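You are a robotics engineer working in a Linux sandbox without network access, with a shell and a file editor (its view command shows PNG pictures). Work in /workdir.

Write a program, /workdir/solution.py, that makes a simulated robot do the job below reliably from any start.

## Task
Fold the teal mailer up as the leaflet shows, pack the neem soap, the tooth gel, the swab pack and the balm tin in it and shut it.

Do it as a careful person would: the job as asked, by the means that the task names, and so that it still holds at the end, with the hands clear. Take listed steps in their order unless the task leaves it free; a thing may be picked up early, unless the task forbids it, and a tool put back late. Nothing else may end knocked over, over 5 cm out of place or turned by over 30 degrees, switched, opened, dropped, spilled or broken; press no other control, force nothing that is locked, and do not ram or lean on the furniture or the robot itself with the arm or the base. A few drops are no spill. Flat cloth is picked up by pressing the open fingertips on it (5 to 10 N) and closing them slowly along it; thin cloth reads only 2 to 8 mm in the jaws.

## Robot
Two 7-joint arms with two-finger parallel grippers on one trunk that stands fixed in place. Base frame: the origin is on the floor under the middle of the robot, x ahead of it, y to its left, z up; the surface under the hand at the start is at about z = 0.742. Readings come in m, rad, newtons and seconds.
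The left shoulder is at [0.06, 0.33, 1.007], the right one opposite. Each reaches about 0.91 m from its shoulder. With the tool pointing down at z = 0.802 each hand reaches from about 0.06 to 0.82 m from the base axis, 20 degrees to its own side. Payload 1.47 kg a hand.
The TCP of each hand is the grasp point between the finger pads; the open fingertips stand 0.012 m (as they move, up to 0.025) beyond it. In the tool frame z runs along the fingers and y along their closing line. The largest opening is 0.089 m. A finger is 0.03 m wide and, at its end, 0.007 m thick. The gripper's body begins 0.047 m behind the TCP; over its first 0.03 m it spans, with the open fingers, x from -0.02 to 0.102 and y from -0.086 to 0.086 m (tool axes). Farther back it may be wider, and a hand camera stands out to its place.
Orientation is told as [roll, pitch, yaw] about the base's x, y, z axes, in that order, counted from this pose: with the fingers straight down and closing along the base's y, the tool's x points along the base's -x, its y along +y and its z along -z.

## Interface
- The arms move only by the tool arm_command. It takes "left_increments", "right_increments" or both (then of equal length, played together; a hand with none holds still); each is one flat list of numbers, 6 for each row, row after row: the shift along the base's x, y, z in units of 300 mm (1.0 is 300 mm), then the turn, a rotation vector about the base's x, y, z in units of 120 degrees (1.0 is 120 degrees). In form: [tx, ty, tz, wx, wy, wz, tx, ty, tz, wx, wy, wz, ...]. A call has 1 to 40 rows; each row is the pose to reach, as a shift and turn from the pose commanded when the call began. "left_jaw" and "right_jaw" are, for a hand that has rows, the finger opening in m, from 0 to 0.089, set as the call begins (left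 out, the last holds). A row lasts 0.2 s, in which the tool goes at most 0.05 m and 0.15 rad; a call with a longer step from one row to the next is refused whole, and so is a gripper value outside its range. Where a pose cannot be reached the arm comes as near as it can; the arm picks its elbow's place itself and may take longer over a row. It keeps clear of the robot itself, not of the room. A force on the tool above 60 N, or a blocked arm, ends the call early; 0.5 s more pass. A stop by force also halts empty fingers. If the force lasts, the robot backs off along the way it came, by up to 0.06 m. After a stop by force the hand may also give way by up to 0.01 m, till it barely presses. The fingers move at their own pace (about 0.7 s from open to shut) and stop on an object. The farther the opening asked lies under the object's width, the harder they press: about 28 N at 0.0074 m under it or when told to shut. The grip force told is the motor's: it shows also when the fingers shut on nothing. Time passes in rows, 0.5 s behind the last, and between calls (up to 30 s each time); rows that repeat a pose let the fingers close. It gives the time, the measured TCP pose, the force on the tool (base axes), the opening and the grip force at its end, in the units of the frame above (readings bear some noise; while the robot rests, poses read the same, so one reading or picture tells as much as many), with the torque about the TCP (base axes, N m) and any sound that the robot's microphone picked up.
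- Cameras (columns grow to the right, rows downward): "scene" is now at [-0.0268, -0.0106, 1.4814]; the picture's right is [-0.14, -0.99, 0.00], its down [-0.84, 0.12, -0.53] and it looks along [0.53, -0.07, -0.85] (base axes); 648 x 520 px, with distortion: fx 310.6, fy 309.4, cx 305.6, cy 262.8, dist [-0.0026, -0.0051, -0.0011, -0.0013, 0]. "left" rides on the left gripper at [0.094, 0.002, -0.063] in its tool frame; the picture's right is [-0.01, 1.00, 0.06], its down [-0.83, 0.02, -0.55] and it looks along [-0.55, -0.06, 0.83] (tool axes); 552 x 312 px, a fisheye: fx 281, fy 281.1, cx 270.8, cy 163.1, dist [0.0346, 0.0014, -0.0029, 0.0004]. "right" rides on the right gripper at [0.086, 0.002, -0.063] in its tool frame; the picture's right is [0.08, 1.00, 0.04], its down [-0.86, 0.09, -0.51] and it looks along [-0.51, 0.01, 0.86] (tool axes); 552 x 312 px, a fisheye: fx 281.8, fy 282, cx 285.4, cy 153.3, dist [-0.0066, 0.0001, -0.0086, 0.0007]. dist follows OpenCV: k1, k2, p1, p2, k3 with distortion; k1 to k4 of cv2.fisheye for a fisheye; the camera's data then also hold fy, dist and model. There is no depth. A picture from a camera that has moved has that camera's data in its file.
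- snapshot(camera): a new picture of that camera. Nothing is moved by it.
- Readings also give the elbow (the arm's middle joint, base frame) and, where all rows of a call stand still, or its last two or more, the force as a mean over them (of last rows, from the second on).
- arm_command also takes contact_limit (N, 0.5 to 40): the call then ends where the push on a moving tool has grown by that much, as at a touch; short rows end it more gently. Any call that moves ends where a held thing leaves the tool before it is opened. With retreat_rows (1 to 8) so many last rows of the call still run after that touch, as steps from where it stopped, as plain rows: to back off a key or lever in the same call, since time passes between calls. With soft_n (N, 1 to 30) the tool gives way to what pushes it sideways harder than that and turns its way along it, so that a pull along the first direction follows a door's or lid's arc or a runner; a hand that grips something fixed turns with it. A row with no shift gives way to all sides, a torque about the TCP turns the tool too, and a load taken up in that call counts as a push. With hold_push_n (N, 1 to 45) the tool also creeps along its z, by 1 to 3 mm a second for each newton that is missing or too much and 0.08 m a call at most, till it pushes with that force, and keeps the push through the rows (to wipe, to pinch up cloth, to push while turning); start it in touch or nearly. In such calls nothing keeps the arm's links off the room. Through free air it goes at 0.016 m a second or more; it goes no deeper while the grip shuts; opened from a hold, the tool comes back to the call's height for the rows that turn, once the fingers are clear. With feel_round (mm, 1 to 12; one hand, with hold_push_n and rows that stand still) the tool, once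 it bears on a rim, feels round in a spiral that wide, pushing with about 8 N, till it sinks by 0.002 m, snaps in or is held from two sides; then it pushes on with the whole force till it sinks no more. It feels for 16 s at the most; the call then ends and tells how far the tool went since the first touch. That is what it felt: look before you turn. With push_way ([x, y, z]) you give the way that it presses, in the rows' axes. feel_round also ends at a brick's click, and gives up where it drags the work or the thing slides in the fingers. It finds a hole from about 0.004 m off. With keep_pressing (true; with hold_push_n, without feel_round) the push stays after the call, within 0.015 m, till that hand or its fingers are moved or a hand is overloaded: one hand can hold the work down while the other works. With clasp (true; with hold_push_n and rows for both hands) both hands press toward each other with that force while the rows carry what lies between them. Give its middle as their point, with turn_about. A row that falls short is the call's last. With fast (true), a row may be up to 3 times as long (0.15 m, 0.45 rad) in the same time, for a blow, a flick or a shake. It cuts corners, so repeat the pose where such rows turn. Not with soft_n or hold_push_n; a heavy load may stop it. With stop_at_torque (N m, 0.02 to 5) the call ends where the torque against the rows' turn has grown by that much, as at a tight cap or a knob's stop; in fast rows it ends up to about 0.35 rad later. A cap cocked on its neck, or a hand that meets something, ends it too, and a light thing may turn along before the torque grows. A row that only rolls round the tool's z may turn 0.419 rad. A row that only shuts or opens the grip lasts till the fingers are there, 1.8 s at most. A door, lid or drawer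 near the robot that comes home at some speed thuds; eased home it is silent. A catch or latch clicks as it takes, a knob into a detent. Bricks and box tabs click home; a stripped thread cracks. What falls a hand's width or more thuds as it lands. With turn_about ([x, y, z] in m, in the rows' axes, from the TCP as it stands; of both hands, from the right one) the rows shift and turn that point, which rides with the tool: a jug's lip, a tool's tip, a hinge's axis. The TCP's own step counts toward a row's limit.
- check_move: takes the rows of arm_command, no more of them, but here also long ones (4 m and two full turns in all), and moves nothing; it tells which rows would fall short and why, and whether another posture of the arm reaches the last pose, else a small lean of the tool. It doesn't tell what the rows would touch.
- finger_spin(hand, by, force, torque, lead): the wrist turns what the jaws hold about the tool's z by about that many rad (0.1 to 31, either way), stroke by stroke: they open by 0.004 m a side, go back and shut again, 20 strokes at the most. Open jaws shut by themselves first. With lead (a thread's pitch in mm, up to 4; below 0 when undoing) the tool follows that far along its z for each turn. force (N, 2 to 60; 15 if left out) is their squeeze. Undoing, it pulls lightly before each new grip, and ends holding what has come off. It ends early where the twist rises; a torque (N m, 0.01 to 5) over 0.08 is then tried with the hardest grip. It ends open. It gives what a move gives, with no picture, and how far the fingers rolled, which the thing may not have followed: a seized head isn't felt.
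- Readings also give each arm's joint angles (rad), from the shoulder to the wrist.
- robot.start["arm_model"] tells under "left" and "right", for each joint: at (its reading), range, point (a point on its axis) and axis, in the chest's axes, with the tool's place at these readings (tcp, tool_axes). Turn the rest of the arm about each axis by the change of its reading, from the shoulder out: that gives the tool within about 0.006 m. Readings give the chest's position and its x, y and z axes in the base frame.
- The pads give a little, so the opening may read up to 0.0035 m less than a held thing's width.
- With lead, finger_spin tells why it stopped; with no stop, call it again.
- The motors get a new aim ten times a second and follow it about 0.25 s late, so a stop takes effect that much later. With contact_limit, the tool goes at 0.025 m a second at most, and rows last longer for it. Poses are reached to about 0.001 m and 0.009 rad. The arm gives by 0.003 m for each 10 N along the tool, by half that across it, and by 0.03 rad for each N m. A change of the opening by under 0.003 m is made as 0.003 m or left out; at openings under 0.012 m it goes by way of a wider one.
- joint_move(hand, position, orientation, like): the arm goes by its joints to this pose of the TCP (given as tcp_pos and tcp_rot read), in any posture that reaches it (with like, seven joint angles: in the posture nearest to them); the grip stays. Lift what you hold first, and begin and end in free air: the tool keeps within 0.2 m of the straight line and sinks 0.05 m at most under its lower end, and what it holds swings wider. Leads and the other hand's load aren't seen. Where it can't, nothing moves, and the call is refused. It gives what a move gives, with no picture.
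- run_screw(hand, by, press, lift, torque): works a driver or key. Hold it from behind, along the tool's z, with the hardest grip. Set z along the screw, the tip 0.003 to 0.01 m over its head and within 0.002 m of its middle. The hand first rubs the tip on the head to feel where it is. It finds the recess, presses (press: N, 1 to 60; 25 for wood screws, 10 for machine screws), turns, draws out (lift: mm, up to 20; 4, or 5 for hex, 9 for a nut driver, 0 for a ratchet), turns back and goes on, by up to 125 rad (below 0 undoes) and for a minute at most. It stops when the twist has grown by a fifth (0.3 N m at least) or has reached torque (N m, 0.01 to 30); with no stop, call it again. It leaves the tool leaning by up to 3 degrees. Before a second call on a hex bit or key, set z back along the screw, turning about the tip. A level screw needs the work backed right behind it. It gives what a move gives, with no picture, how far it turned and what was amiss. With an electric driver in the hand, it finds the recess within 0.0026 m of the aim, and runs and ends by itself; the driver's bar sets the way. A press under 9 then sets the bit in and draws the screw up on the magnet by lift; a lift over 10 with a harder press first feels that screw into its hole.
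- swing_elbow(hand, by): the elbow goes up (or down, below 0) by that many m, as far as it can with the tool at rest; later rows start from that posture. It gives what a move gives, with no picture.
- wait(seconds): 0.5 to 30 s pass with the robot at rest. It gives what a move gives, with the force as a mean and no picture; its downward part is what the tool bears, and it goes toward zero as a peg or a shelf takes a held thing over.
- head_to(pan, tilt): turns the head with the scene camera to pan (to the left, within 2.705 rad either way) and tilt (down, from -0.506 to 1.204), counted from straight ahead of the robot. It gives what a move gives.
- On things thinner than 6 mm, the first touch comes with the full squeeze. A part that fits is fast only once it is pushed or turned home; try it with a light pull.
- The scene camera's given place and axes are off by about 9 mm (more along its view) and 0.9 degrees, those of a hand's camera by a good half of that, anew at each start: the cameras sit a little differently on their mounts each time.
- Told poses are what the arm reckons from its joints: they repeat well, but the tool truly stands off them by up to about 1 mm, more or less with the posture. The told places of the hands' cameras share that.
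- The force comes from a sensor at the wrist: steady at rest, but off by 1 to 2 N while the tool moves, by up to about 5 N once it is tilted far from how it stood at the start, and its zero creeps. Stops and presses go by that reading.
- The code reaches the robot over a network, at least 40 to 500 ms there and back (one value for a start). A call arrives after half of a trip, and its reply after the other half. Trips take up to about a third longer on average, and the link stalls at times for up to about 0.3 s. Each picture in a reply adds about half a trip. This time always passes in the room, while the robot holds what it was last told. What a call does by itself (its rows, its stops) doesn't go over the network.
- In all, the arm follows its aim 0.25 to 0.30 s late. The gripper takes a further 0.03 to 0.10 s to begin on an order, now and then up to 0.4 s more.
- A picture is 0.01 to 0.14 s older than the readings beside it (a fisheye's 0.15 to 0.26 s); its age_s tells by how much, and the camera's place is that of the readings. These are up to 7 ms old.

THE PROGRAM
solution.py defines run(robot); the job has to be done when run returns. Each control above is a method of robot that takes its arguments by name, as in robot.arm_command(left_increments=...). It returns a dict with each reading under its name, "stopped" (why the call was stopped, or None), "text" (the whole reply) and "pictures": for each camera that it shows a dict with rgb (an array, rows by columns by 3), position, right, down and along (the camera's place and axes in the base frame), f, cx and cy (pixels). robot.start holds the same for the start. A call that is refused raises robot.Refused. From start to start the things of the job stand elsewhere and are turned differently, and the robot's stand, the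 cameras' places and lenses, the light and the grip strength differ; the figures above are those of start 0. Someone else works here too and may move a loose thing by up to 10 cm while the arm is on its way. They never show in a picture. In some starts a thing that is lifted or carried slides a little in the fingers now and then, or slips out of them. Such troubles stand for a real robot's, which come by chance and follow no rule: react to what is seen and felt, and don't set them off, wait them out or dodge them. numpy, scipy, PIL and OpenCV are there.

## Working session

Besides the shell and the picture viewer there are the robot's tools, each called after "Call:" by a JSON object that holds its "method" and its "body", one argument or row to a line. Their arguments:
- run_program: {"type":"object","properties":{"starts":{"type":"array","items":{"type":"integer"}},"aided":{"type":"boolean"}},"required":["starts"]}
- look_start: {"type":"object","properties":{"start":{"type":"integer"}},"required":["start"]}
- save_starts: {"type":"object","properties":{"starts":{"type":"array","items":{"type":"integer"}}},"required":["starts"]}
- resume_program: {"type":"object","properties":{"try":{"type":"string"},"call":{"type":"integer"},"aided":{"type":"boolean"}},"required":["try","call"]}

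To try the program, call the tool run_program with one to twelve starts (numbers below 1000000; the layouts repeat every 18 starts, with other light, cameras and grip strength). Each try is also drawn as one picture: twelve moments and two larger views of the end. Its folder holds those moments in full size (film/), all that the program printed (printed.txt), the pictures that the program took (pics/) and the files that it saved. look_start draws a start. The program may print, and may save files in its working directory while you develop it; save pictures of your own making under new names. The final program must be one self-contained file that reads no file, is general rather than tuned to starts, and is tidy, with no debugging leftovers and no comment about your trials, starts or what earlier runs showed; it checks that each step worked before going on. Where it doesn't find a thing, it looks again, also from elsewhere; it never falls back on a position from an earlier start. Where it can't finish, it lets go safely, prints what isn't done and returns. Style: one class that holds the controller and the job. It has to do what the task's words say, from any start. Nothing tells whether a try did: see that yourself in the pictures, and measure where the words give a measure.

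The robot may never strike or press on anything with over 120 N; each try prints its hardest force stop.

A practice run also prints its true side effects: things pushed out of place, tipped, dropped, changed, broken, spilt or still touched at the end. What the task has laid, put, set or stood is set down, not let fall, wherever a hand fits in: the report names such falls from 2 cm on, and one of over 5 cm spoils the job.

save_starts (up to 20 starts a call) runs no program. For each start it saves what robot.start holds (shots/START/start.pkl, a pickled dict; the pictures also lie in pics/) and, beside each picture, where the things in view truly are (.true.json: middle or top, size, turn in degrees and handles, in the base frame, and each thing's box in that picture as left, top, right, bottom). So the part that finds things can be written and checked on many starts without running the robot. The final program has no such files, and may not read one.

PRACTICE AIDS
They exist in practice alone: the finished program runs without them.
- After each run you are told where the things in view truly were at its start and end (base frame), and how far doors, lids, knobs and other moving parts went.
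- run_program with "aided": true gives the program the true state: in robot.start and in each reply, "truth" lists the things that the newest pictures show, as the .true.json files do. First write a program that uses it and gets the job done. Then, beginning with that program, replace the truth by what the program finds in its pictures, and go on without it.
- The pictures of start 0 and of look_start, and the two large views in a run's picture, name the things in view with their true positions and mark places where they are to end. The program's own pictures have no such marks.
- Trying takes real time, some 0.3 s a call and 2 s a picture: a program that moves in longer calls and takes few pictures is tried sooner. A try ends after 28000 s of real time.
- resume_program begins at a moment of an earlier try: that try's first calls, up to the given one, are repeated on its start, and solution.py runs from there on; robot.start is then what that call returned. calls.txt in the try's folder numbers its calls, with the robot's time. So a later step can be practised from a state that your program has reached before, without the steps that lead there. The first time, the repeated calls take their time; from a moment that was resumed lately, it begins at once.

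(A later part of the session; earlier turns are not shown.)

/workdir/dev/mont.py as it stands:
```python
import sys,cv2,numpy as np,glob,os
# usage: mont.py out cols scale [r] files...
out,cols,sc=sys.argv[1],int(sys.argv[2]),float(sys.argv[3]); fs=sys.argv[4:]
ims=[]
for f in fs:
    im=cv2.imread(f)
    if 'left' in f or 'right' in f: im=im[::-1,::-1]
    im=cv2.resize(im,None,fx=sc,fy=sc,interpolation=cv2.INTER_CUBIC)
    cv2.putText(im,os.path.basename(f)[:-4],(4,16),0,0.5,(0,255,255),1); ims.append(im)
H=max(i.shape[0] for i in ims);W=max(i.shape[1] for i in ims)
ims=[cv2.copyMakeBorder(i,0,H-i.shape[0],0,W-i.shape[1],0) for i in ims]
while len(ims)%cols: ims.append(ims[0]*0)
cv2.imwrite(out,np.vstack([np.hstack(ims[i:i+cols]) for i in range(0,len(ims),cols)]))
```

```bash
cd /workdir; cat src/c_vision.py src/d_survey.py
```

```text
    # ------------------------------------------------------------------ vision

    def snap(self, name):
        shot = dict(self.robot.snapshot(camera=name)["pictures"][name], name=name)
        shot["rgb"] = cv2.GaussianBlur(shot["rgb"].astype(np.float32) / 255, (0, 0), 0.7)
        shot["pose"] = pose(1000 * np.array(shot["position"]))
        shot["pose"][:3, :3] = np.transpose([shot["right"], shot["down"], shot["along"]])
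        return shot

    def camera(self, shot, mounts=None):
        error = (mounts or self.mounts)[shot["name"]]
        return shot["pose"] @ pose(error[:3], error[3:])

    @staticmethod
    def project(shot, camera, points):
        x, y, z = np.moveaxis(apply(np.linalg.inv(camera), points), -1, 0)
        k = shot["dist"]
        if shot["model"] == "fisheye":
            radius = np.hypot(x, y) + 1e-9
            angle = np.minimum(np.arctan2(radius, z), 1.4)
            scale = angle * np.polyval([*k[::-1], 1], angle ** 2) / radius
            a, b = x * scale, y * scale
        else:
            x, y = np.clip([x, y] / np.maximum(z, 1), -1.5, 1.5)
            square = x * x + y * y
            scale = np.polyval([k[4], k[1], k[0], 1], square)
            a = x * scale + 2 * k[2] * x * y + k[3] * (square + 2 * x * x)
            b = y * scale + 2 * k[3] * x * y + k[2] * (square + 2 * y * y)
        return np.stack([shot["cx"] + shot["f"] * a, shot["cy"] + shot["fy"] * b], -1)

    @staticmethod
    def sample(image, pixels):
        pixels = pixels.astype(np.float32)
        return cv2.remap(image, pixels[..., 0], pixels[..., 1], cv2.INTER_LINEAR)

    @staticmethod
    def coloured(image, colour):
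        low, high, least = colour
        hue, saturation, value = np.moveaxis(cv2.cvtColor(image, cv2.COLOR_RGB2HSV), -1, 0)
        return (((hue - low) % 360 < high - low) & (saturation > least) & (value > 0.06)).astype(np.uint8)

    def from_above(self, shot, height):
        """The picture as a map of the plane at a height over the table, on GRID."""
        return self.sample(shot["rgb"], self.project(shot, self.camera(shot), GRID + (self.table + height) * Z))

    def fit(self, trace, start, spread, reaches=(8, 5, 3, 2, 2)):
        """Adjust parameters until a model's outline lies on the edges in the pictures.

        trace(x) yields, for each picture, an image that is about 1 on the thing and 0 beside it,
        a function from parameters to the pixels of the outline, and the outward normals there.
        Returns the parameters and the share of the outline that was found.
        """
        start, spread = np.array(start, float), np.array(spread, float)
        x, share = start.copy(), 0.0
        for reach in reaches:
            slopes, gaps, count = [np.zeros((0, len(x)))], [[]], 0
            offsets = np.arange(-reach - 1.5, reach + 1.6, 0.5)
            for image, outline, normals in trace(x):
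                pixels = outline(x)
                in_view = np.all((pixels > reach + 2) & (pixels < np.array(image.shape[::-1]) - reach - 3), axis=1)
                if not in_view.any():
                    continue
                profile = self.sample(image, pixels[:, None] + offsets[:, None] * normals[:, None])
                fall = profile[:, :-4] - profile[:, 4:]
                peaks = fall[:, 1:-1] * (fall[:, 1:-1] >= np.maximum(np.maximum(fall[:, :-2], fall[:, 2:]), 0.12))
                best = np.argmax(peaks * (1 - 0.4 * abs(offsets[3:-3]) / reach), axis=1)
                before, peak, after = (fall[np.arange(len(best)), best + k] for k in range(3))
                found = in_view & peaks.any(axis=1)
                gaps.append((offsets[best + 3] + 0.25 * (after - before) / (2 * peak - before - after + 1e-9))[found])
                slopes.append(np.transpose([100 * np.sum((outline(x + nudge / 100) - pixels) * normals, axis=1)
                                            for nudge in np.diag(spread)])[found])
                count += in_view.sum()
            slopes, gaps = np.concatenate(slopes), np.concatenate(gaps)
            change = np.zeros(len(x))
            for _ in range(6):
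                weighted = slopes.T / (1 + ((gaps - slopes @ change) * 4 / reach) ** 2) * (2 / reach) ** 2
                change = np.linalg.solve(weighted @ slopes + np.eye(len(x)), weighted @ gaps - (x - start) / spread)
            x += change * spread
            share = np.sum(abs(gaps - slopes @ change) < 1.5) / max(count, 1)
        return x, share

    @staticmethod
    def panel_poses(box, angles):
        """For each panel, the motion from its outline when flat to its middle plane now."""
        poses = {None: box @ pose(BOARD / 2 * Z)}
        for name, (parent, outward, outline) in PANELS.items():
            axis = np.array([outward[1], -outward[0], 0])
            poses[name] = poses[parent] @ about((*outline[0], 0), angles[name] * axis)
        return poses

    @staticmethod
    def depth(poses, eye, rays):
        """How far each ray from the eye goes until it meets a panel."""
        nearest = np.full(len(rays), np.inf)
        for name, (_, _, outline) in PANELS.items():
            origin, local = apply(np.linalg.inv(poses[name]), eye), rays @ poses[name][:3, :3]
            way = (np.sign(origin[2]) * BOARD / 2 - origin[2]) / (local[:, 2] + 1e-12)
            corners = np.array(outline, float)
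            to_hit = (origin + way[:, None] * local)[:, None, :2] - corners
            edges = np.roll(corners, -1, axis=0) - corners
            sides = edges[:, 0] * to_hit[..., 1] - edges[:, 1] * to_hit[..., 0]
            hit = (way > 0) & (np.all(sides > 0, axis=1) | np.all(sides < 0, axis=1))
            nearest[hit] = np.minimum(nearest, way)[hit]
        return nearest

    def trace_mailer(self, shot, model, x):
        """The visible outline of the mailer, for fit(); model(x) gives its panels and the camera errors."""
        poses, mounts = model(x)
        camera = self.camera(shot, mounts)
        eye, index, marks, along, outward = camera[:3, 3], [], [], [], []
        for number, (name, (_, _, outline)) in enumerate(PANELS.items()):
            face = np.sign(apply(np.linalg.inv(poses[name]), eye)[2]) * BOARD / 2
            corners = np.array([(u, v, face) for u, v in outline])
            for a, b in zip(corners, np.roll(corners, -1, axis=0)):
                count = round(np.linalg.norm(b - a) / 6)
                index += [number] * count
                marks += [(*(a + (b - a) * (k + 0.5) / count), 1) for k in range(count)]
                along += [poses[name][:3, :3] @ unit(b - a)] * count
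                outward += [poses[name][:3, :3] @ (a - corners.mean(axis=0))] * count
        index, marks, along = np.array(index), np.array(marks), np.array(along)

        def placed(panels):
            return np.einsum("nij,nj->ni", np.array([panels[name][:3] for name in PANELS])[index], marks)

        points = placed(poses)
        far = np.linalg.norm(points - eye, axis=1)
        beside = unit(np.cross(points - eye, along))
        beside *= np.sign(np.sum(beside * outward, axis=1, keepdims=True))
        shown = ((self.depth(poses, eye, unit(points - eye)) > far - 2)
                 & (self.depth(poses, eye, unit(points + 6 * beside - eye)) > far + 15))
        pixels = self.project(shot, camera, points)
        normals = unit(self.project(shot, camera, points + along) - pixels)[:, ::-1] * (1, -1)
        normals *= np.sign(np.sum(normals * (self.project(shot, camera, points + beside) - pixels), axis=1, keepdims=True))

        def outline_at(values):
            panels, errors = model(values)
            return self.project(shot, self.camera(shot, errors), placed(panels)[shown])

        teal = shot["rgb"] @ np.float32([-1, 0.5, 0.5]) / (shot["rgb"].sum(axis=2) + 0.25)
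        return teal / 0.2, outline_at, normals[shown]

    def footprint(self, box, eye=None):
        """The mailer as a mask on GRID, seen from straight above or cast on the table from an eye."""
        mask, poses = np.zeros(GRID.shape[:2], np.uint8), self.panel_poses(box, self.angles)
        for name, (_, _, outline) in PANELS.items():
            points = apply(poses[name], [(u, v, 0) for u, v in outline])
            if eye is not None:
                points = eye + (points - eye) * (eye[2] - self.table) / (eye[2] - points[:, 2:])
            cv2.fillConvexPoly(mask, np.round((points - GRID[0, 0])[:, 1::-1] / CELL).astype(np.int32), 1)
        return mask

    def search_mailer(self, shot):
        """The mailer's rough pose, from its teal shape anywhere on the table."""
        teal = self.coloured(self.from_above(shot, 0), TEAL).astype(np.float32)
        matches = []
        for yaw in range(0, 360, 4):
            box = pose((500, 0, self.table), yaw * Z)
            mask = self.footprint(box, self.camera(shot)[:3, 3])
            halo = cv2.dilate(mask, np.ones((9, 9)))
            column, row, width, height = cv2.boundingRect(halo)
            template = (2.0 * mask - halo)[row:row + height, column:column + width].astype(np.float32)
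            _, score, _, place = cv2.minMaxLoc(cv2.matchTemplate(teal, template, cv2.TM_CCORR))
            shift = CELL * np.array([place[1] - row, place[0] - column, 0])
            matches.append((score - 0.4 * mask.sum(), pose(shift) @ box))
        return max(matches, key=lambda match: match[0])[1]

    def fit_mailer(self, shots, box, creases):
        """Refine the mailer's pose and the angles of some creases; also returns the share found."""
        def unpack(x):
            return box @ pose((x[0], x[1], 0), x[2] * Z), {**self.angles, **dict(zip(creases, x[3:]))}

        def model(x):
            return self.panel_poses(*unpack(x)), self.mounts

        best, share = self.fit(lambda x: [self.trace_mailer(shot, model, x) for shot in shots],
                               [0, 0, 0, *(self.angles[name] for name in creases)],
                               [8, 8, 4] + [6] * len(creases), (10, 6, 4, 3, 2))
        return (*unpack(best), share)

    def calibrate(self, shots):
        """Find how the cameras sit on their mounts, with the flat blank as the target."""
        def unpack(x):
            return self.box @ pose((x[0], x[1], 0), x[2] * Z), dict(zip(self.mounts, x[3:].reshape(3, 6)))

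        def model(x):
            box, mounts = unpack(x)
            return self.panel_poses(box, self.angles), mounts

        best, share = self.fit(lambda x: [self.trace_mailer(shot, model, x) for shot in shots], np.zeros(21),
                               [20, 20, 5] + [8, 8, 8, 1, 1, 1] * 3, (24, 18, 12, 8, 5, 3, 2, 2))
        if share < 0.6:
            raise RuntimeError("the cameras do not agree on the blank")
        self.box, self.mounts = unpack(best)
        return share

    def find_edge(self, shot):
        """The table's near edge: the straight line along which the picture turns from dark to bright."""
        bright = self.from_above(shot, 0).sum(axis=2)
        x, y = np.meshgrid(np.arange(190.0, 600.0), np.arange(-400.0, 400.0, 8), indexing="ij")
        lines = []
        for slope in np.arange(-0.45, 0.45, 0.01):
            cells = (np.stack([y, x + slope * y], -1) - GRID[0, 0, 1::-1]) / CELL
            strips = self.sample(bright, cells)
            rise = np.median(strips[6:] - strips[:-6], axis=1)
            lines.append((rise.max(), slope, rise))
        strongest, slope, rise = max(lines, key=lambda line: line[0])
        if strongest < 0.03:
            raise RuntimeError("the table's edge was not found")
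        # The table's side shows as a second step just short of the top's own edge.
        steps = [k for k in range(rise.argmax(), min(rise.argmax() + 22, len(rise) - 1))
                 if rise[k] >= max(rise[k - 1], rise[k + 1], 0.25 * strongest)]
        return np.poly1d([slope, x[steps[-1] + 3, 0]])

    def spot_goods(self, shot, names, floor=0.0):
        """Rough poses (u along the length, origin under the middle) of the named goods that a picture shows."""
        view, inward = self.from_above(shot, floor + 13), GRID[..., 0] - self.edge(GRID[..., 1])
        goods = {}
        for name in names:
            mask = self.coloured(view, COLOURS[name]) * ((inward > -30) & (inward < 560))
            mask = cv2.morphologyEx(cv2.morphologyEx(mask, cv2.MORPH_CLOSE, np.ones((5, 5))), cv2.MORPH_OPEN, np.ones((3, 3)))
            length, width, _ = self.sizes[name]
            matches = []
            for contour in cv2.findContours(mask, cv2.RETR_EXTERNAL, cv2.CHAIN_APPROX_SIMPLE)[0]:
                middle, sides, turn = cv2.minAreaRect((contour[:, 0, ::-1] * CELL + GRID[0, 0, :2]).astype(np.float32))
                misfit = abs(max(sides) - length) + abs(min(sides) - width)
                if misfit < 0.5 * (length + width):
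                    matches.append((misfit, pose((*middle, self.table + floor), (turn + 90 * (sides[1] > sides[0])) * Z)))
            if matches:
                goods[name] = min(matches, key=lambda match: match[0])[1]
        return goods

    def fit_good(self, shot, name, good, spread):
        """Refine a good's pose and size; spread gives the freedom of shift, turn, length and width."""
        if name == TIN:
            rim = cos_sin(np.arange(0, 360, 15)).T / 2
        else:
            rim = np.array([(1, 1), (-1, 1), (-1, -1), (1, -1)]) / 2
        corners = np.array([(*corner, z) for corner in rim for z in (0, 1)])
        image = cv2.GaussianBlur(self.coloured(shot["rgb"], COLOURS[name]).astype(np.float32), (0, 0), 1)

        def unpack(x):
            return good @ pose(x[:3], x[3:6]), self.sizes[name] + (x[6], x[6 if name == TIN else 7], 0)

        def pixels(x):
            placed, size = unpack(x)
            return self.project(shot, self.camera(shot), apply(placed, corners * size))

        def trace(x):
            points = pixels(x)
            hull = cv2.convexHull(points.astype(np.float32), returnPoints=False)[:, 0]
            marks, normals = [], []
            for a, b in zip(hull, np.roll(hull, -1)):
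                count = 1 + int(np.linalg.norm(points[b] - points[a]) / 4)
                marks += [corners[a] + (corners[b] - corners[a]) * (k + 0.5) / count for k in range(count)]
                normals += [unit(points[b] - points[a])[::-1] * (1, -1)] * count

            def outline_at(values):
                placed, size = unpack(values)
                return self.project(shot, self.camera(shot), apply(placed, marks * size))

            yield image, outline_at, np.array(normals)

        best, share = self.fit(trace, np.zeros(8), np.add(spread, 0.01), (16, 12, 8, 5, 3, 3))
        return (*unpack(best), share)

    # ------------------------------------------------------------------ survey

    def look_for_blank(self):
        """Turn the head until it sees the flat blank, and return its rough pose."""
        for pan in (0, 0.3, -0.3):
            self.call("head_to", pan=pan, tilt=1.0)
            shot = self.snap("scene")
            box = self.search_mailer(shot)
            if self.coloured(self.from_above(shot, 0), TEAL)[self.footprint(box) > 0].mean() > 0.7:
                return box
        raise RuntimeError("the flat mailer was not found")

    def survey(self):
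        """Find the table's height by touch, then the errors of the cameras and the table's edge."""
        self.stand_back()
        self.box = self.look_for_blank()
        middle, heights, shots = apply(self.box, HUB), {}, []
        for s in HANDS:
            way = (SHOULDERS[s] - middle) * (1, 1, 0)

            def over(toward, height, yaw):
                return pose(middle + toward * unit(way) + height * Z, -s * yaw * Z) @ DOWN

            self.swing(s, over(60, 100, 40))
            self.go(s, over(60, 50, 40), jaw=0, step=15, hold=1)
            if not self.go(s, over(60, 0, 40), step=2.5, touch=4):
                raise RuntimeError("the table was not felt")
            heights[s] = self.fingertips(s)[2] + self.sag[s] - BOARD
            self.go(s, over(60, 120, 40), jaw=OPEN)
            nearer = max(40, np.linalg.norm(way) - 520)
            for view in (over(nearer, 210, 10), over(nearer + 60, 130, 90), over(nearer, 210, 175)):
                self.swing(s, view)
                self.go(s, hold=1)
                shots.append(self.snap(HANDS[s]))
            self.stand_back(s)
        shots.append(self.snap("scene"))
        if np.linalg.norm(between(self.search_mailer(shots[-1]), self.box)[0]) > 8 or np.ptp([*heights.values()]) > 2.5:
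            raise RuntimeError("the blank moved while it was measured")
        self.table = np.mean([*heights.values()])
        self.sag = {s: heights[s] - self.table for s in HANDS}
        self.aim = {s: pose(-self.sag[s] * Z) @ self.measured(s) for s in HANDS}
        self.box = self.search_mailer(shots[0])
        self.calibrate(shots)
        self.edge = self.find_edge(shots[-1])

    def locate(self, *hands, creases=()):
        """Measure where the mailer is, and the angles of some creases, by the head camera and those of some hands."""
        for _ in range(2):
            if hands:
                self.go(hands[0])
            shots = [self.snap(name) for name in ("scene", *(HANDS[s] for s in hands))]
            fits = [self.fit_mailer(shots, start, creases) for start in (self.box, self.search_mailer(shots[0]))]
            box, angles, share = fits[int(fits[1][2] > fits[0][2] + 0.05)]
            if share > 0.4:
                self.box, self.angles = box, angles
                return shots
        raise RuntimeError("the mailer does not look as it should")
```

```bash
cd /workdir; cat src/e_goods.py src/f_slide.py src/g_fold.py src/z_dev.py mk.py
```

```text
    # ------------------------------------------------------------------ handling goods

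    def find_goods(self, names):
        """Rough poses of goods on the table, by the head camera and, for those it misses, the hand cameras."""
        self.stand_back()
        goods = self.spot_goods(self.snap("scene"), names)
        for s, x in ((RIGHT, 420), (LEFT, 420), (RIGHT, 560), (LEFT, 560)):
            if len(goods) < len(names):
                self.swing(s, pose((x, -300 * s, self.table + 280), -25 * s * Z) @ DOWN)
                self.go(s, jaw=OPEN, hold=2)
                goods = {**self.spot_goods(self.snap(HANDS[s]), names), **goods}
                self.stand_back(s)
        for name in names:
            if name not in goods:
                raise RuntimeError(f"the {name} was not found")
        return goods

    def reachable(self, s, goal):
        joints, miss = self.posture(s, goal)
        return miss < 1 and 0.35 < joints[3] < 2.8 and abs(joints[6]) < 2.9

    def room_for_fingers(self, name, goods, yaw):
        """The gap between the open fingers, at this yaw round a good, and the other goods."""
        out = np.abs(cos_sin(yaw) if name != TIN else U[:2]) @ self.sizes[name][:2] / 2 + 7
        fingers = [(side * (out + u), v, 0) for side in (1, -1) for u in (0, FINGER_SHANK) for v in (-FINGER_HALF, 0, FINGER_HALF)]
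        fingers = apply(goods[name] @ pose(turn=yaw * Z), fingers)
        return min([(abs(apply(np.linalg.inv(place), fingers)[:, :2]) - self.sizes[other][:2] / 2).max(axis=1).min()
                    for other, place in goods.items() if other != name] + [15])

    def pick(self, s, name, good, grip, floor=0.0):
        """Look closely at a good, take it and lift it a little; returns its pose in the hand.

        grip is (yaw, lean toward the camera, shift toward the camera, depth of the fingertips).
        """
        yaw, lean, offset, depth = grip
        for _ in range(4):
            self.swing(s, good @ pose(turn=yaw * Z) @ tool(0, -1.5 * lean, 95, lean=(0, -lean), opening=OPEN))
            self.go(s, jaw=OPEN, hold=2)
            shot = self.snap(HANDS[s])
            seen = self.spot_goods(shot, [name], floor).get(name)
            if seen is None:
                raise RuntimeError(f"the {name} is not where it was")
            turn = 0 if name == TIN else (heading(seen) - heading(good) + 90) % 180 - 90
            seen = pose(seen[:3, 3] - good[:3, 3]) @ good @ pose(turn=turn * Z)
            seen, size, share = self.fit_good(shot, name, seen, (6, 6, 0, 0, 0, 10, 4, 3))
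            moved, good = np.linalg.norm(between(good, seen)[0]), seen
            if moved < 15 and share > 0.55:
                break
        else:
            raise RuntimeError(f"the {name} could not be made out")
        self.sizes[name] = size
        width = size[0] if name == TIN or yaw % 180 == 0 else size[1]
        grasp = good @ pose(turn=yaw * Z) @ tool(0, -offset, size[2] - depth, lean=(0, -lean), opening=width)
        self.go(s, pose(25 * Z) @ grasp, jaw=width + 14)
        if self.go(s, grasp, step=4, touch=4):
            raise RuntimeError(f"a finger came down on something at the {name}")
        self.squeeze(s, name, width)
        self.carrying = True
        self.go(s, pose(30 * Z) @ grasp, step=12, hold=1)
        return np.linalg.inv(grasp) @ good

    def squeeze(self, s, name, width):
        """Close by small steps until the jaws hold, so that a light carton is not crushed."""
        for under in (4, 7, 10):
            self.go(s, jaw=width - under, hold=2)
            if self.reading[HANDS[s] + "_grip_force"] > 3:
                return
        raise RuntimeError(f"the jaws did not take the {name}")

    def release(self, s, by):
        self.carrying = False
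        self.go(s, jaw=self.opening(s) + by, hold=2)

    def parking_space(self, name, goods):
        """For each cell of GRID, how much room a good lying there leaves to the work and to the other goods."""
        x, y = GRID[..., 0], GRID[..., 1]
        ahead = x - self.bench()[0, 3]
        taken = (abs(y) < 270) | ((y < 0) & (y > -350) & (ahead > 150))
        for box in self.route()[::3]:
            taken |= cv2.dilate(self.footprint(box), np.ones((11, 11))) > 0
        radius = {key: np.linalg.norm(size[:2]) / 2 for key, size in self.sizes.items()}
        room = CELL * cv2.distanceTransform((~taken).astype(np.uint8), cv2.DIST_L2, 5)
        for other, place in goods.items():
            if other != name:
                room = np.minimum(room, np.hypot(x - place[0, 3], y - place[1, 3]) - radius[other] - 20)
        stretch = np.hypot(x - SHOULDERS[LEFT][0], abs(y) - SHOULDERS[LEFT][1])
        return np.min([room - radius[name], stretch - 350, 660 - stretch], axis=0)

    def park(self, name, goods):
        """Put a good aside on the nearest bare spot that is out of the way."""
        good = goods[name]
        s = LEFT if good[1, 3] > 0 else RIGHT
        view = cv2.GaussianBlur(self.from_above(self.snap("scene"), 0), (0, 0), 1)
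        rough = cv2.morphologyEx(view, cv2.MORPH_GRADIENT, np.ones((3, 3))).max(axis=2) > 0.12 * view.max(axis=2)
        way = np.linalg.norm(GRID[..., :2] - good[:2, 3], axis=2)
        bare = CELL * cv2.distanceTransform((~rough | (way < 70)).astype(np.uint8), cv2.DIST_L2, 5) > 60
        inward = GRID[..., 0] - self.edge(GRID[..., 1])
        free = bare & (self.parking_space(name, goods) > 12) & (abs(inward - 200) < 135) & (abs(GRID[..., 1] + 400 * s) < 115)
        if not free.any():
            raise RuntimeError(f"there is no room to put the {name} aside")
        shift = (GRID[free][way[free].argmin()] - good[:3, 3]) * (1, 1, 0)
        yaws = {TIN: range(0, 360, 30), SOAP: (90, 270, 0, 180)}.get(name, (90, 270))
        yaws = sorted(yaws, key=lambda yaw: abs((heading(good) + yaw + 90 * s + 180) % 360 - 180) / 90
                      - self.room_for_fingers(name, goods, yaw))
        grips = ((yaw, lean, 0, 12 - abs(lean) / 8) for lean in (0, 25, -25) for yaw in yaws
                 if all(self.reachable(s, pose(move) @ good @ pose(turn=yaw * Z) @ tool(0, 0, 8, lean=(0, -lean)))
                        for move in (0 * Z, 90 * Z, shift)))
        grip = next(grips, None)
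        if grip is None:
            raise RuntimeError(f"the {name} is out of reach")
        held = self.pick(s, name, good, grip)
        shift += (good[:3, 3] - (self.aim[s] @ held)[:3, 3]) * (1, 1, 0)
        self.go(s, pose(shift) @ self.aim[s], step=25)
        self.go(s, pose(-30 * Z) @ self.aim[s], step=6)
        self.release(s, 12)
        self.go(s, pose(90 * Z) @ self.aim[s])

    def make_room(self, names):
        """Put aside each good that lies in the way of the work or is hard to get at."""
        for _ in range(3 * len(names)):
            goods = self.find_goods(names)
            cells = {name: tuple(np.round((place[:2, 3] - GRID[0, 0, :2]) / CELL).astype(int)) for name, place in goods.items()}
            awkward = [name for name in names if self.parking_space(name, goods)[cells[name]] < 0]
            if not awkward:
                return goods
            self.park(min(awkward, key=lambda name: self.parking_space(name, {})[cells[name]]), goods)
        raise RuntimeError("the goods could not be put aside")

    # ------------------------------------------------------------------ sliding the flat blank

    def upright_frame(self, x, y):
        return pose((x, y, self.table), -90 * Z)

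    def brink(self):
        """Where the blank's front wall overhangs the table, so that a finger gets under it."""
        x = self.edge(15) + 64
        return self.upright_frame(x, np.interp(x, (320, 400), (70, 30)))

    def bench(self):
        """Where the mailer stands for the rest of the job."""
        return self.upright_frame(max(405, *(self.edge([-150, 150]) + 75)), 0)

    def route(self):
        """Poses by which the flat blank gets to the brink: to the middle, round, then forward; none once it is there."""
        goal, yaw = self.brink(), heading(self.box)
        if self.angles["front"] or abs(yaw) < 5 and np.all(abs(goal - self.box)[:2, 3] < (11, 20)):
            return []
        stops = [(apply(self.box, HUB), yaw)]
        if abs(yaw) > 6:
            ahead = (max(goal[0, 3], 405) + HUB[1], max(self.edge(0) + 180, 440))
            stops += [((np.interp(abs(turned), (5, 50), ahead), 0, self.table), turned) for turned in (yaw, np.clip(yaw, -50, 50), 0)]
        stops = [np.array([*place, turned]) for place, turned in stops + [(apply(goal, HUB), 0)]]
        steps = [step for a, b in zip(stops, stops[1:])
                 for step in np.linspace(a, b, 1 + int(np.ceil(np.linalg.norm((b - a) * (1, 1, 1, 3.6)) / 8)))[1:]]
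        return [pose(step[:3], (step[3] - 90) * Z) @ pose(-HUB) for step in stops[:1] + steps]

    def stroke_length(self, route, corners):
        """How many poses of the route the hands can follow with their fingers in these corners."""
        only_pushes = min(corners[LEFT][1], corners[RIGHT][1]) > 0
        for count, box in enumerate(route):
            tips = {s: apply(box, (*corners[s], 0)) for s in HANDS}
            for s, tip in tips.items():
                before = apply(route[max(count - 1, 0)], (*corners[s], 0))
                inward, inward_before = tip[0] - self.edge(tip[1]), before[0] - self.edge(before[1])
                if (tips[LEFT][1] - tips[RIGHT][1] < 130 or not 320 < np.linalg.norm((tip - SHOULDERS[s])[:2]) < 690
                        or -25 < inward_before < min(inward - 0.5, -5) or only_pushes and (tip - before) @ box[:3, 1] > 0.5):
                    return count
        return len(route)

    def slide_to_brink(self):
        """Slide and turn the blank with a finger of each hand in an inner corner of its outline."""
        pairs = [{s: (s * 153, 71) for s in HANDS}]
        pairs += [{s: (side * u, v), -s: (-side * 153, -71)} for u, v in ((153, 71), (92, 221)) for side in (1, -1) for s in HANDS]
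        for _ in range(10):
            self.stand_back()
            self.locate()
            self.make_room(list(SIZES))
            route = self.route()
            if not route:
                return
            corners = max(pairs, key=lambda pair: self.stroke_length(route, pair))
            route = route[:self.stroke_length(route, corners)]
            if len(route) < 2:
                break
            midway = heading(route[0] + route[-1])
            yaws = {s: 180 * round((-135 * s - midway) / 180) for s in HANDS}

            def finger(s, box, z, gap=0):
                return box @ tool(*(corners[s] + gap * np.sign(corners[s])), z, yaw=yaws[s])

            for s in HANDS:
                self.swing(s, finger(s, self.box, 90, 4))
            self.move({s: [finger(s, self.box, 15, 4)] for s in HANDS}, dict.fromkeys(HANDS, 0), step=20)
            self.move({s: [finger(s, self.box, -1, 4)] for s in HANDS}, step=4)
            if max(self.fingertips(s)[2] for s in HANDS) < self.table + 1.8:
                self.move({s: [finger(s, box, -1) for box in route] for s in HANDS}, step=8.5, hold=1)
                self.box = route[-1]
            self.move({s: [finger(s, self.box, 15, 3), finger(s, self.box, 90, 4)] for s in HANDS})
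        raise RuntimeError("the blank could not be brought to the table's edge")

    # ------------------------------------------------------------------ folding

    def fold_front(self):
        """The left hand holds the floor down; a right finger lifts the overhanging wall and bends it over."""
        def press(z):
            return self.at(0, 25 + 0.4 * min(z - 3, 0), z, yaw=180, lean=(-30, 12), spot=(FINGER_HALF, -FINGER_TIP, 0))

        def under(angle):
            c, s = cos_sin(angle)
            if angle > 80:
                return self.at(25, -END - 40 * c - 1.5 * s, 1.5 + 40 * s - 1.5 * c, yaw=180, lean=(8, 0),
                               spot=(FINGER_HALF, FINGER_TIP, 0))
            return self.at(25, -END - 48.5 * c, 1.5 + 48.5 * s, yaw=180, lean=(8, -np.interp(angle, (20, 60), (20, 0))),
                           spot=(FINGER_HALF, 0, -np.interp(angle, (0, 50), (28, 10))))

        self.swing(LEFT, press(100))
        self.swing(RIGHT, self.shifted(under(0), u=80, v=-10, z=130))
        self.move({LEFT: [press(20)], RIGHT: [self.shifted(under(0), v=-10, z=50)]}, dict.fromkeys(HANDS, 0), step=25)
        self.move({LEFT: [press(-14)], RIGHT: [self.shifted(under(0), v=-6)]}, step=5, hold=2)
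        self.go(RIGHT, *map(under, range(0, 156, 5)), step=10, hold=DWELL)
        self.go(RIGHT, *map(under, range(135, 64, -10)))
        self.move({LEFT: [press(100)], RIGHT: [self.shifted(self.aim[RIGHT], u=60, v=-10, z=80)]})
        self.stand_back()
        self.angles.update({"front": 87, ("front ear", RIGHT): -14, ("front ear", LEFT): -14})
        self.locate()


# ---- dev
import pickle, builtins, traceback, os, sys
np.set_printoptions(precision=1, suppress=True, linewidth=200)
_log = open('log.txt', 'w')
def print(*a): builtins.print(*a, file=_log, flush=True)
SH = {'front wall': 'FW', 'back wall': 'BW', 'lid': 'LID', 'tuck flap': 'TUCK', 'front ear': 'fe', 'back ear': 'be', 'outer wall': 'ow', 'wall top': 'wt', 'inner wall': 'iw', 'lid wing': 'wg'}
KEEP = ('sag', 'mounts', 'table', 'edge', 'box', 'angles', 'sizes', 'carrying', 'aim', 'packed', 'layout')
class Dev(MailerJob):
    n = 0; truth = None; verbose = True
    def __init__(self, robot):
        super().__init__(robot); self.truth = robot.start.get('truth')
    def call(self, control, **kw):
        self.n += 1
        try: return super().call(control, **kw)
        finally:
            L = self.reading; self.truth = L.get('truth')
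            fr = [f for f in traceback.extract_stack()[:-1] if f.name not in ('move', 'go', 'swing', 'call', 'stand_back')][-1]
            o = f'{self.n} {fr.name}:{fr.lineno} {control[:5]}'
            for s in (LEFT, RIGHT):
                h = HANDS[s]; q = L[h + '_joint angles']
                if self.box is not None and (h + '_increments' in kw or kw.get('hand') == h or np.linalg.norm(L[h + '_wrist_force']) > 2):
                    F = self.box[:3, :3].T @ np.array(L.get(h + '_mean force', L[h + '_wrist_force']))
                    o += f' {h[0].upper()}{np.round(apply(np.linalg.inv(self.box), self.fingertips(s)), 1).tolist()}F{np.round(F).astype(int).tolist()}w{self.opening(s):.0f}g{L[h + "_grip_force"]:.0f}'.replace(', ', ',')
                if q[3] > 2.82 or q[3] < 0.4 or max(abs(q[i]) for i in (0, 2, 4, 6)) > 2.95: o += f' NEAR{h[0]}{np.round(q, 1).tolist()}'
            ex = [l for l in L['text'].splitlines() if not l.startswith(('clock', 'left_', 'right_', 'chest', 'head', 'left joints', 'right joints', 'stops so far'))]
            print(o, self.ang(), *[e[:110] for e in ex])
    def true_box(self):
        T = {t['name']: t for t in self.truth or []}; m = T.get('teal mailer')
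        return m and pose((*(np.array(m['centre'][:2]) * 1000), self.table), m['yaw'] * Z)
    def ang(self):
        o = []; m = ''
        if self.box is None: return ''
        for t in self.truth or []:
            n = t['name']
            if 'centre' in t and 'now' not in t:
                p = apply(np.linalg.inv(self.box), np.array(t['centre']) * 1000); y = t['yaw'] + 90 - heading(self.box)
                if n == 'teal mailer': m = f"M{np.round(p).astype(int).tolist()}y{(y + 180) % 360 - 180:.0f}t{t['tilt']} ".replace(', ', ',') + m
                elif abs(p[0]) < 150 and abs(p[1]) < 120 and self.angles['back']: m += f"{n[:4]}{np.round(p).astype(int).tolist()}y{(y + 90) % 180 - 90:.0f}t{t['tilt']} ".replace(', ', ',')
            if 'now' in t:
                n = n[12:]; k = ''
                if n.startswith(('left', 'right')): k = n[0].upper(); n = n.split(' ', 1)[1]
                k += SH[n]; old = self.__dict__.setdefault('old', {})
                if abs(t['now'] - old.get(k, 0)) > 1.5: o.append(f"{k}={t['now']:.0f}"); old[k] = t['now']
        return m + ' '.join(sorted(o))
    def snap(self, name):
        self.n += 1; real = self.robot; outer = self
        class Tap:
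            def snapshot(_, camera):
                r = real.snapshot(camera=camera); outer.truth = r.get('truth')
                pickle.dump(dict(pic=r['pictures'][camera], name=camera, truth=outer.truth, state=outer.state()), open(f's{outer.n:03d}_{camera}.pkl', 'wb'))
                return r
        self.robot = Tap()
        try: return super().snap(name)
        finally: self.robot = real
    def state(self): return {k: getattr(self, k) for k in KEEP + ('n',) if hasattr(self, k)}
    def mark(self, tag):
        pickle.dump(self.state(), open(f'state{self.n}.pkl', 'wb')); print(f'## {tag} call {self.n} t={self.reading["clock"]:.0f}', {k: round(v) for k, v in self.__dict__.get('old', {}).items()})
    def restore(self, blob):
        self.__dict__.update(pickle.loads(blob))
    def fit_mailer(self, shots, box, creases):
        r = super().fit_mailer(shots, box, creases); self.__dict__.setdefault('shares', []).append(round(r[2], 2)); return r
    def fit_good(self, shot, name, good, spread):
        r = super().fit_good(shot, name, good, spread)
        for t in self.truth or []:
            if t['name'] == name: print(f'  good {self.n} {name} err', apply(r[0], r[1] * Z / 2) - np.array(t['centre']) * 1000, f"{(heading(r[0]) - t['yaw']) % 180 - 90:.1f} t{t['tilt']}", 'size err', r[1] - np.array(t['size']) * 1000, f'share {r[2]:.2f}')
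        return r
    def locate(self, *a, **k):
        self.shares = []
        try: return super().locate(*a, **k)
        finally:
            tb = self.true_box()
            print(f'  locate {self.n}', self.box[:2, 3], f'{heading(self.box):.1f}', [float(x) for x in self.shares], '' if tb is None else f'err {(self.box - tb)[:2, 3]} {heading(self.box) - heading(tb):.1f}', {str(c): round(self.angles[c]) for c in k.get('creases', ())}, self.ang())
    def calibrate(self, shots):
        sh = super().calibrate(shots); tb = self.true_box()
        z = [t['foot_top_z'][0] for t in self.truth or [] if 'foot_top_z' in t]
        print('  calib', sh, f'table {self.table:.1f}', z[:1], f'sag {self.sag[1]:.1f}', '' if tb is None else f'err {(self.box - tb)[:2, 3]} {heading(self.box) - heading(tb):.1f}')
def run(robot):
    j = Dev(robot)
    if STATE: j.restore(STATE)
    try: script(j)
    except RuntimeError as e: print('FAILED', e, traceback.format_exc().splitlines()[-9:-1:2])
    except Exception: print(traceback.format_exc())
    j.mark('end')
#!/usr/bin/env python3
"""mk.py final | mk.py 'stmt; stmt' [run call]"""
import sys,glob,py_compile
src=''.join(open(f).read() for f in sorted(glob.glob('/workdir/src/[a-y]_*.py')))
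if sys.argv[1]!='final':
    src+=open('/workdir/src/z_dev.py').read()
    blob=None
    if len(sys.argv)>2: blob=open(glob.glob(f'/workdir/runs/{sys.argv[2]}*/state{sys.argv[3]}.pkl')[0],'rb').read()
    src+=f'STATE = {blob!r}\ndef script(j):\n'
    for st in sys.argv[1].split(';'):
        st=st.strip(); src+=f'    j.{st}; j.mark({st!r})\n'
open('/workdir/solution.py','w').write(src); py_compile.compile('/workdir/solution.py',doraise=True)
```

```bash
cd /workdir; tail -25 runs/040_start5/log.txt | cut -c1-260; ls runs/040_start14 runs/040_start14/pics
```

```text
99 slide_to_brink:745 joint L[-400.6,-64.8,235.7]F[0,0,0]w0g17 M[1,8,2]y-2t0 
  locate 100 [412.2  -1.5] -2.1 [0.99, 0.99] err [-0.8 -0.5] -0.1 {} M[-1,1,2]y0t0 
102 slide_to_brink:762 joint R[157.3,75.1,89.6]F[0,0,0]w0g17 M[-1,1,2]y0t0 
103 slide_to_brink:762 joint L[-156.3,74.8,90.0]F[0,0,0]w0g17 M[-1,1,2]y0t0 
104 slide_to_brink:763 arm_c L[-157.3,75.7,14.8]F[1,0,0]w0g17 R[157.1,75.3,15.3]F[0,0,0]w0g17 M[-1,1,2]y0t0 
105 slide_to_brink:764 arm_c L[-157.2,75.4,-0.1]F[0,0,2]w0g17 R[156.8,75.1,-0.3]F[0,0,2]w0g17 M[-1,1,2]y0t0 
106 slide_to_brink:766 arm_c L[-191.7,40.0,0.0]F[2,0,3]w0g17 R[114.0,50.7,-0.1]F[3,0,4]w0g18 M[-35,-21,2]y1t0 
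107 slide_to_brink:768 arm_c L[-157.4,75.0,90.6]F[0,0,0]w0g17 R[157.4,74.8,90.0]F[0,-1,0]w0g17 M[2,3,2]y-1t0 
108 slide_to_brink:745 joint R[436.5,-47.8,235.8]F[0,0,0]w0g17 M[2,3,2]y-1t0 
109 slide_to_brink:745 joint L[-364.4,-47.8,235.9]F[0,0,0]w0g16 M[2,3,2]y-1t0 
  locate 110 [390.3  33.7] -0.6 [0.98, 0.98] err [-0.7 -0.3] 0.4 {} M[0,1,2]y-0t0 
## slide_to_brink() call 111 t=237 {}
112 fold_front:786 joint L[5.8,10.4,106.3]F[0,0,0]w0g17 M[0,1,2]y-0t0 
113 fold_front:787 joint R[100.7,-115.2,100.3]F[1,0,0]w0g17 NEARr[0.9, -0.5, 0.1, 2.9, -0.4, 0.4, 1.4] M[0,1,2]y-0t0 
114 fold_front:788 arm_c L[5.5,10.9,26.8]F[0,0,0]w0g17 R[20.4,-115.6,20.0]F[1,0,0]w0g17 M[0,1,2]y-0t0 
115 fold_front:789 arm_c L[4.9,5.4,9.9]F[-10,-14,40]w0g17 R[20.4,-110.3,-19.3]F[9,-4,25]w0g16 M[0,-1,7]y1t3 BW=2 FW=-30 Lfe=3 Rbe=2 Row=3
116 fold_front:790 arm_c L[5.7,7.8,5.7]F[-6,-7,29]w0g16 R[17.6,-32.1,20.8]F[0,0,0]w0g18 M[0,1,2]y-0t0 FW=-0 Row=1
117 fold_front:790 arm_c L[5.8,7.8,5.7]F[-6,-7,29]w0g17 R[17.6,-32.1,20.8]F[0,0,0]w0g17 M[0,1,2]y-0t0 
118 fold_front:791 arm_c L[5.8,7.9,5.7]F[-6,-7,29]w0g17 R[23.6,-88.7,35.7]F[0,-1,0]w0g18 M[0,1,2]y-0t0 
119 fold_front:792 arm_c L[4.8,10.3,107.0]F[0,0,0]w0g16 R[83.3,-98.2,115.5]F[0,0,0]w0g18 M[0,1,3]y-0t1 FW=-6
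120 fold_front:793 joint R[434.9,-45.5,236.2]F[0,0,1]w0g17 M[0,1,3]y-0t1 
121 fold_front:793 joint L[-365.5,-54.6,235.6]F[0,0,0]w0g17 M[0,1,3]y-0t1 
  locate 122 [391.4  33.4] -0.7 [0.66, 0.66] err [ 0.4 -0.6] 0.3 {} M[-1,0,3]y-0t1 
## fold_front() call 122 t=278 {'FW': -6, 'BW': 2, 'Row': 1, 'Rbe': 2, 'Lfe': 3}
## end call 122 t=278 {'FW': -6, 'BW': 2, 'Row': 1, 'Rbe': 2, 'Lfe': 3}
runs/040_start14:
calls.txt
film
film.png
log.txt
pics
printed.txt
s004_scene.pkl
s011_right.pkl
s014_right.pkl
s017_right.pkl
s025_left.pkl
s028_left.pkl
s031_left.pkl
s033_scene.pkl
s036_scene.pkl
s037_scene.pkl
s038_scene.pkl
s041_right.pkl
s051_scene.pkl
s052_scene.pkl
s055_left.pkl
s065_scene.pkl
s066_scene.pkl
s069_right.pkl
solution.py
state33.pkl
state69.pkl

runs/040_start14/pics:
000_left.json
000_left.png
000_right.json
000_right.png
000_scene.json
000_scene.png
005_scene.json
005_scene.png
013_right.json
013_right.png
017_right.json
017_right.png
020_right.json
020_right.png
030_left.json
030_left.png
034_left.json
034_left.png
037_left.json
037_left.png
040_scene.json
040_scene.png
043_scene.json
043_scene.png
044_scene.json
044_scene.png
045_scene.json
045_scene.png
048_right.json
048_right.png
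061_scene.json
061_scene.png
062_scene.json
062_scene.png
065_left.json
065_left.png
078_scene.json
078_scene.png
079_scene.json
079_scene.png
083_right.json
083_right.png
```

```bash
cd /workdir; python dev/mont.py tmp/m.png 2 1 runs/040_start14/pics/079_scene.png runs/040_start14/pics/083_right.png; cat dev/e5.py
```

```text
ZT = 0.7423
def cage(b):
    P = b.P
    b.frame([0.463, 0.0128], -99.6, ZT)
    def L(z, g=0): return P(-155 - g, 72 + g, z, yaw=180)
    def R(z, g=0): return P(155 + g, -72 - g, z, yaw=180)
    b.place('left', L(120)); b.place('right', R(120))
    b.go(left=L(25, 4), right=R(25, 4), lj=0, rj=0)
    b.go(left=[L(-1, 4), L(-1)], right=[R(-1, 4), R(-1)], step=0.004, hold=2); b.st('caged')
    b.frame([0.42, 0.04], -90, ZT)
    b.go(left=L(-1), right=R(-1), step=0.008, hold=2); b.st('moved')
    b.go(left=L(20, 4), right=R(20, 4))
    b.go(left=P(-178, 100, 15, yaw=180), right=P(178, 100, 15, yaw=180))
    b.go(left=P(-178, 100, -1, yaw=180), right=P(178, 100, -1, yaw=180), step=0.004)
    b.frame([0.396, 0.04], -90, ZT)
    b.go(left=P(-178, 64, -1, yaw=180), right=P(178, 64, -1, yaw=180), step=0.008, hold=2); b.st('pushed')
    b.go(left=P(-178, 70, 40, yaw=180), right=P(178, 70, 40, yaw=180))
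def front(b):
    P = b.P; U = 25
    def W(a):
        r = np.radians(a); lean = np.interp(a, [20, 60], [20, 0]); d = np.interp(a, [0, 50], [28, 10])
        if a <= 80: return P(U, -52.4 - 48.5 * np.cos(r), 1.5 + 48.5 * np.sin(r), yaw=180, lu=8, lv=-lean, ref=(15, 0, -d))
        return P(U, -52.4 - 40 * np.cos(r) - 1.5 * np.sin(r), 1.5 + 40 * np.sin(r) - 1.5 * np.cos(r), yaw=180, lu=8, ref=(15, 7, 0))
    def H(z): return P(0, 25 + min(z - 3, 0) * 0.4, z, yaw=180, lu=-30, lv=12, ref=(15, -7, 0))
    b.go(left=H(20), right=b.shift(W(0), v=-10, z=50))
    b.go(left=H(-14), right=b.shift(W(0), v=-6), step=0.005, hold=2); b.st('hold')
    for a0, a in ((0, 150),):
        b.go(right=[W(x) for x in range(a0, a + 1, 5)], hold=2, step=0.01); b.st(f'bend{a}')
    b.go(right=W(151), hold=22); b.st('dwell')
    b.go(right=[W(x) for x in range(125, 64, -10)], hold=2); b.st('free')
    b.go(right=b.shift(b.cmd['right'], u=100, z=60), left=H(70)); b.look('scene')
def back(b):
    P = b.P
    def G(z): return P(28, -52.4 - (z - 1.5) * 0.176, z, yaw=90, lv=-10)
    b.place('right', P(200, 180, 130, yaw=-90, lu=50))
    b.go(left=G(70), lj=0.04)
    b.go(left=G(22), step=0.02)
    b.go(lj=0, hold=4); b.st('grip')
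    def T(a, z=0, roll=0): return b.shift(b.about(b.about(G(22), (0, -52.4, 0), (1, 0, 0), a), (-150, 0, 0), (0, -1, 0), roll), z=z)
    a = T(0, 4)
    b.frame([0.43, 0.0], -90, ZT)
    def Rod(a, u=62, off=0):
        r = np.radians(a); e = np.radians(a + min(a * 0.8, 10))
        n = np.array([-np.sin(e), np.cos(e)])
        q = np.array([52.4 + 49 * np.cos(r) + 122 * np.cos(e), 1.5 + 49 * np.sin(r) + 122 * np.sin(e)])
        q -= n * (1.5 + off + max(7 * abs(n[0]) + 15 * abs(n[1]), 13 * abs(n[0]) + 8 * abs(n[1])) + max(0, n[1]) * 8)
        return P(u, q[0], q[1], yaw=-90, lu=70)
    b.go(left=[a, T(0, 4), T(0, 0, 20)], right=[b.cmd['right'], P(150, 200, 80, yaw=-90, lu=60), P(130, 228, 32, yaw=-90, lu=70)], step=0.03, hold=2); b.st('tipped')
    b.go(right=P(62, 226, 32, yaw=-90, lu=70), step=0.02, hold=2); b.st('under')
    b.go(left=T(8), hold=2); b.st('rest')
    b.go(lj=0.04, hold=4); b.st('released')
    def H(z): return P(30, -15 + min(z - 3, 0) * 0.4, z, yaw=0, lu=-25, lv=-10, ref=(15, 7, 0))
    b.go(left=b.up('left', 55))
    b.go(left=[H(75), H(25)], lj=0); b.st('above')
    b.go(left=H(-8), step=0.004, hold=2); b.st('hold')
    for a0, a in ((20, 75),):
        b.go(right=[Rod(x) for x in range(a0, a + 1, 5)], hold=2); b.st(f'bend{a}')
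    b.go(right=[Rod(x) for x in range(65, 20, -10)], hold=2); b.st('free')
    def S(z): return P(-186, min(z - 3, 0) * 0.4, z, yaw=90, lu=-35, w=60, ref=(-15, 0, 0))
    b.go(left=[H(30), P(-150, 0, 80, lu=-25)])
    b.go(left=[S(70), S(20)], lj=0.06)
    b.go(left=S(-6), step=0.004, hold=2); b.st('hold2')
    def F(a, d, lu=10, off=0):
        r = np.radians(a)
        return P(0, 52.4 + d * np.cos(r) + (1.5 + off) * np.sin(r), 1.5 + d * np.sin(r) - (1.5 + off) * np.cos(r), yaw=-90, lu=lu, ref=(-15, -7, 0))
    b.go(right=[Rod(x) for x in range(35, 131, 5)], hold=2); b.st('bend130')
    b.go(right=[F(134, 140, 60), F(134, 110, 30), F(134, 70), F(134, 40)], step=0.02, hold=2); b.st('slid')
    b.go(right=F(151, 40), step=0.005, hold=22); b.st('dwell')
    b.go(right=[F(134, 40), F(130, 110, 30), F(130, 150, 60)] + [Rod(x) for x in range(120, 60, -10)], hold=2); b.st('free')
    b.go(right=b.shift(b.cmd['right'], u=100), left=S(70)); b.look('scene')
```

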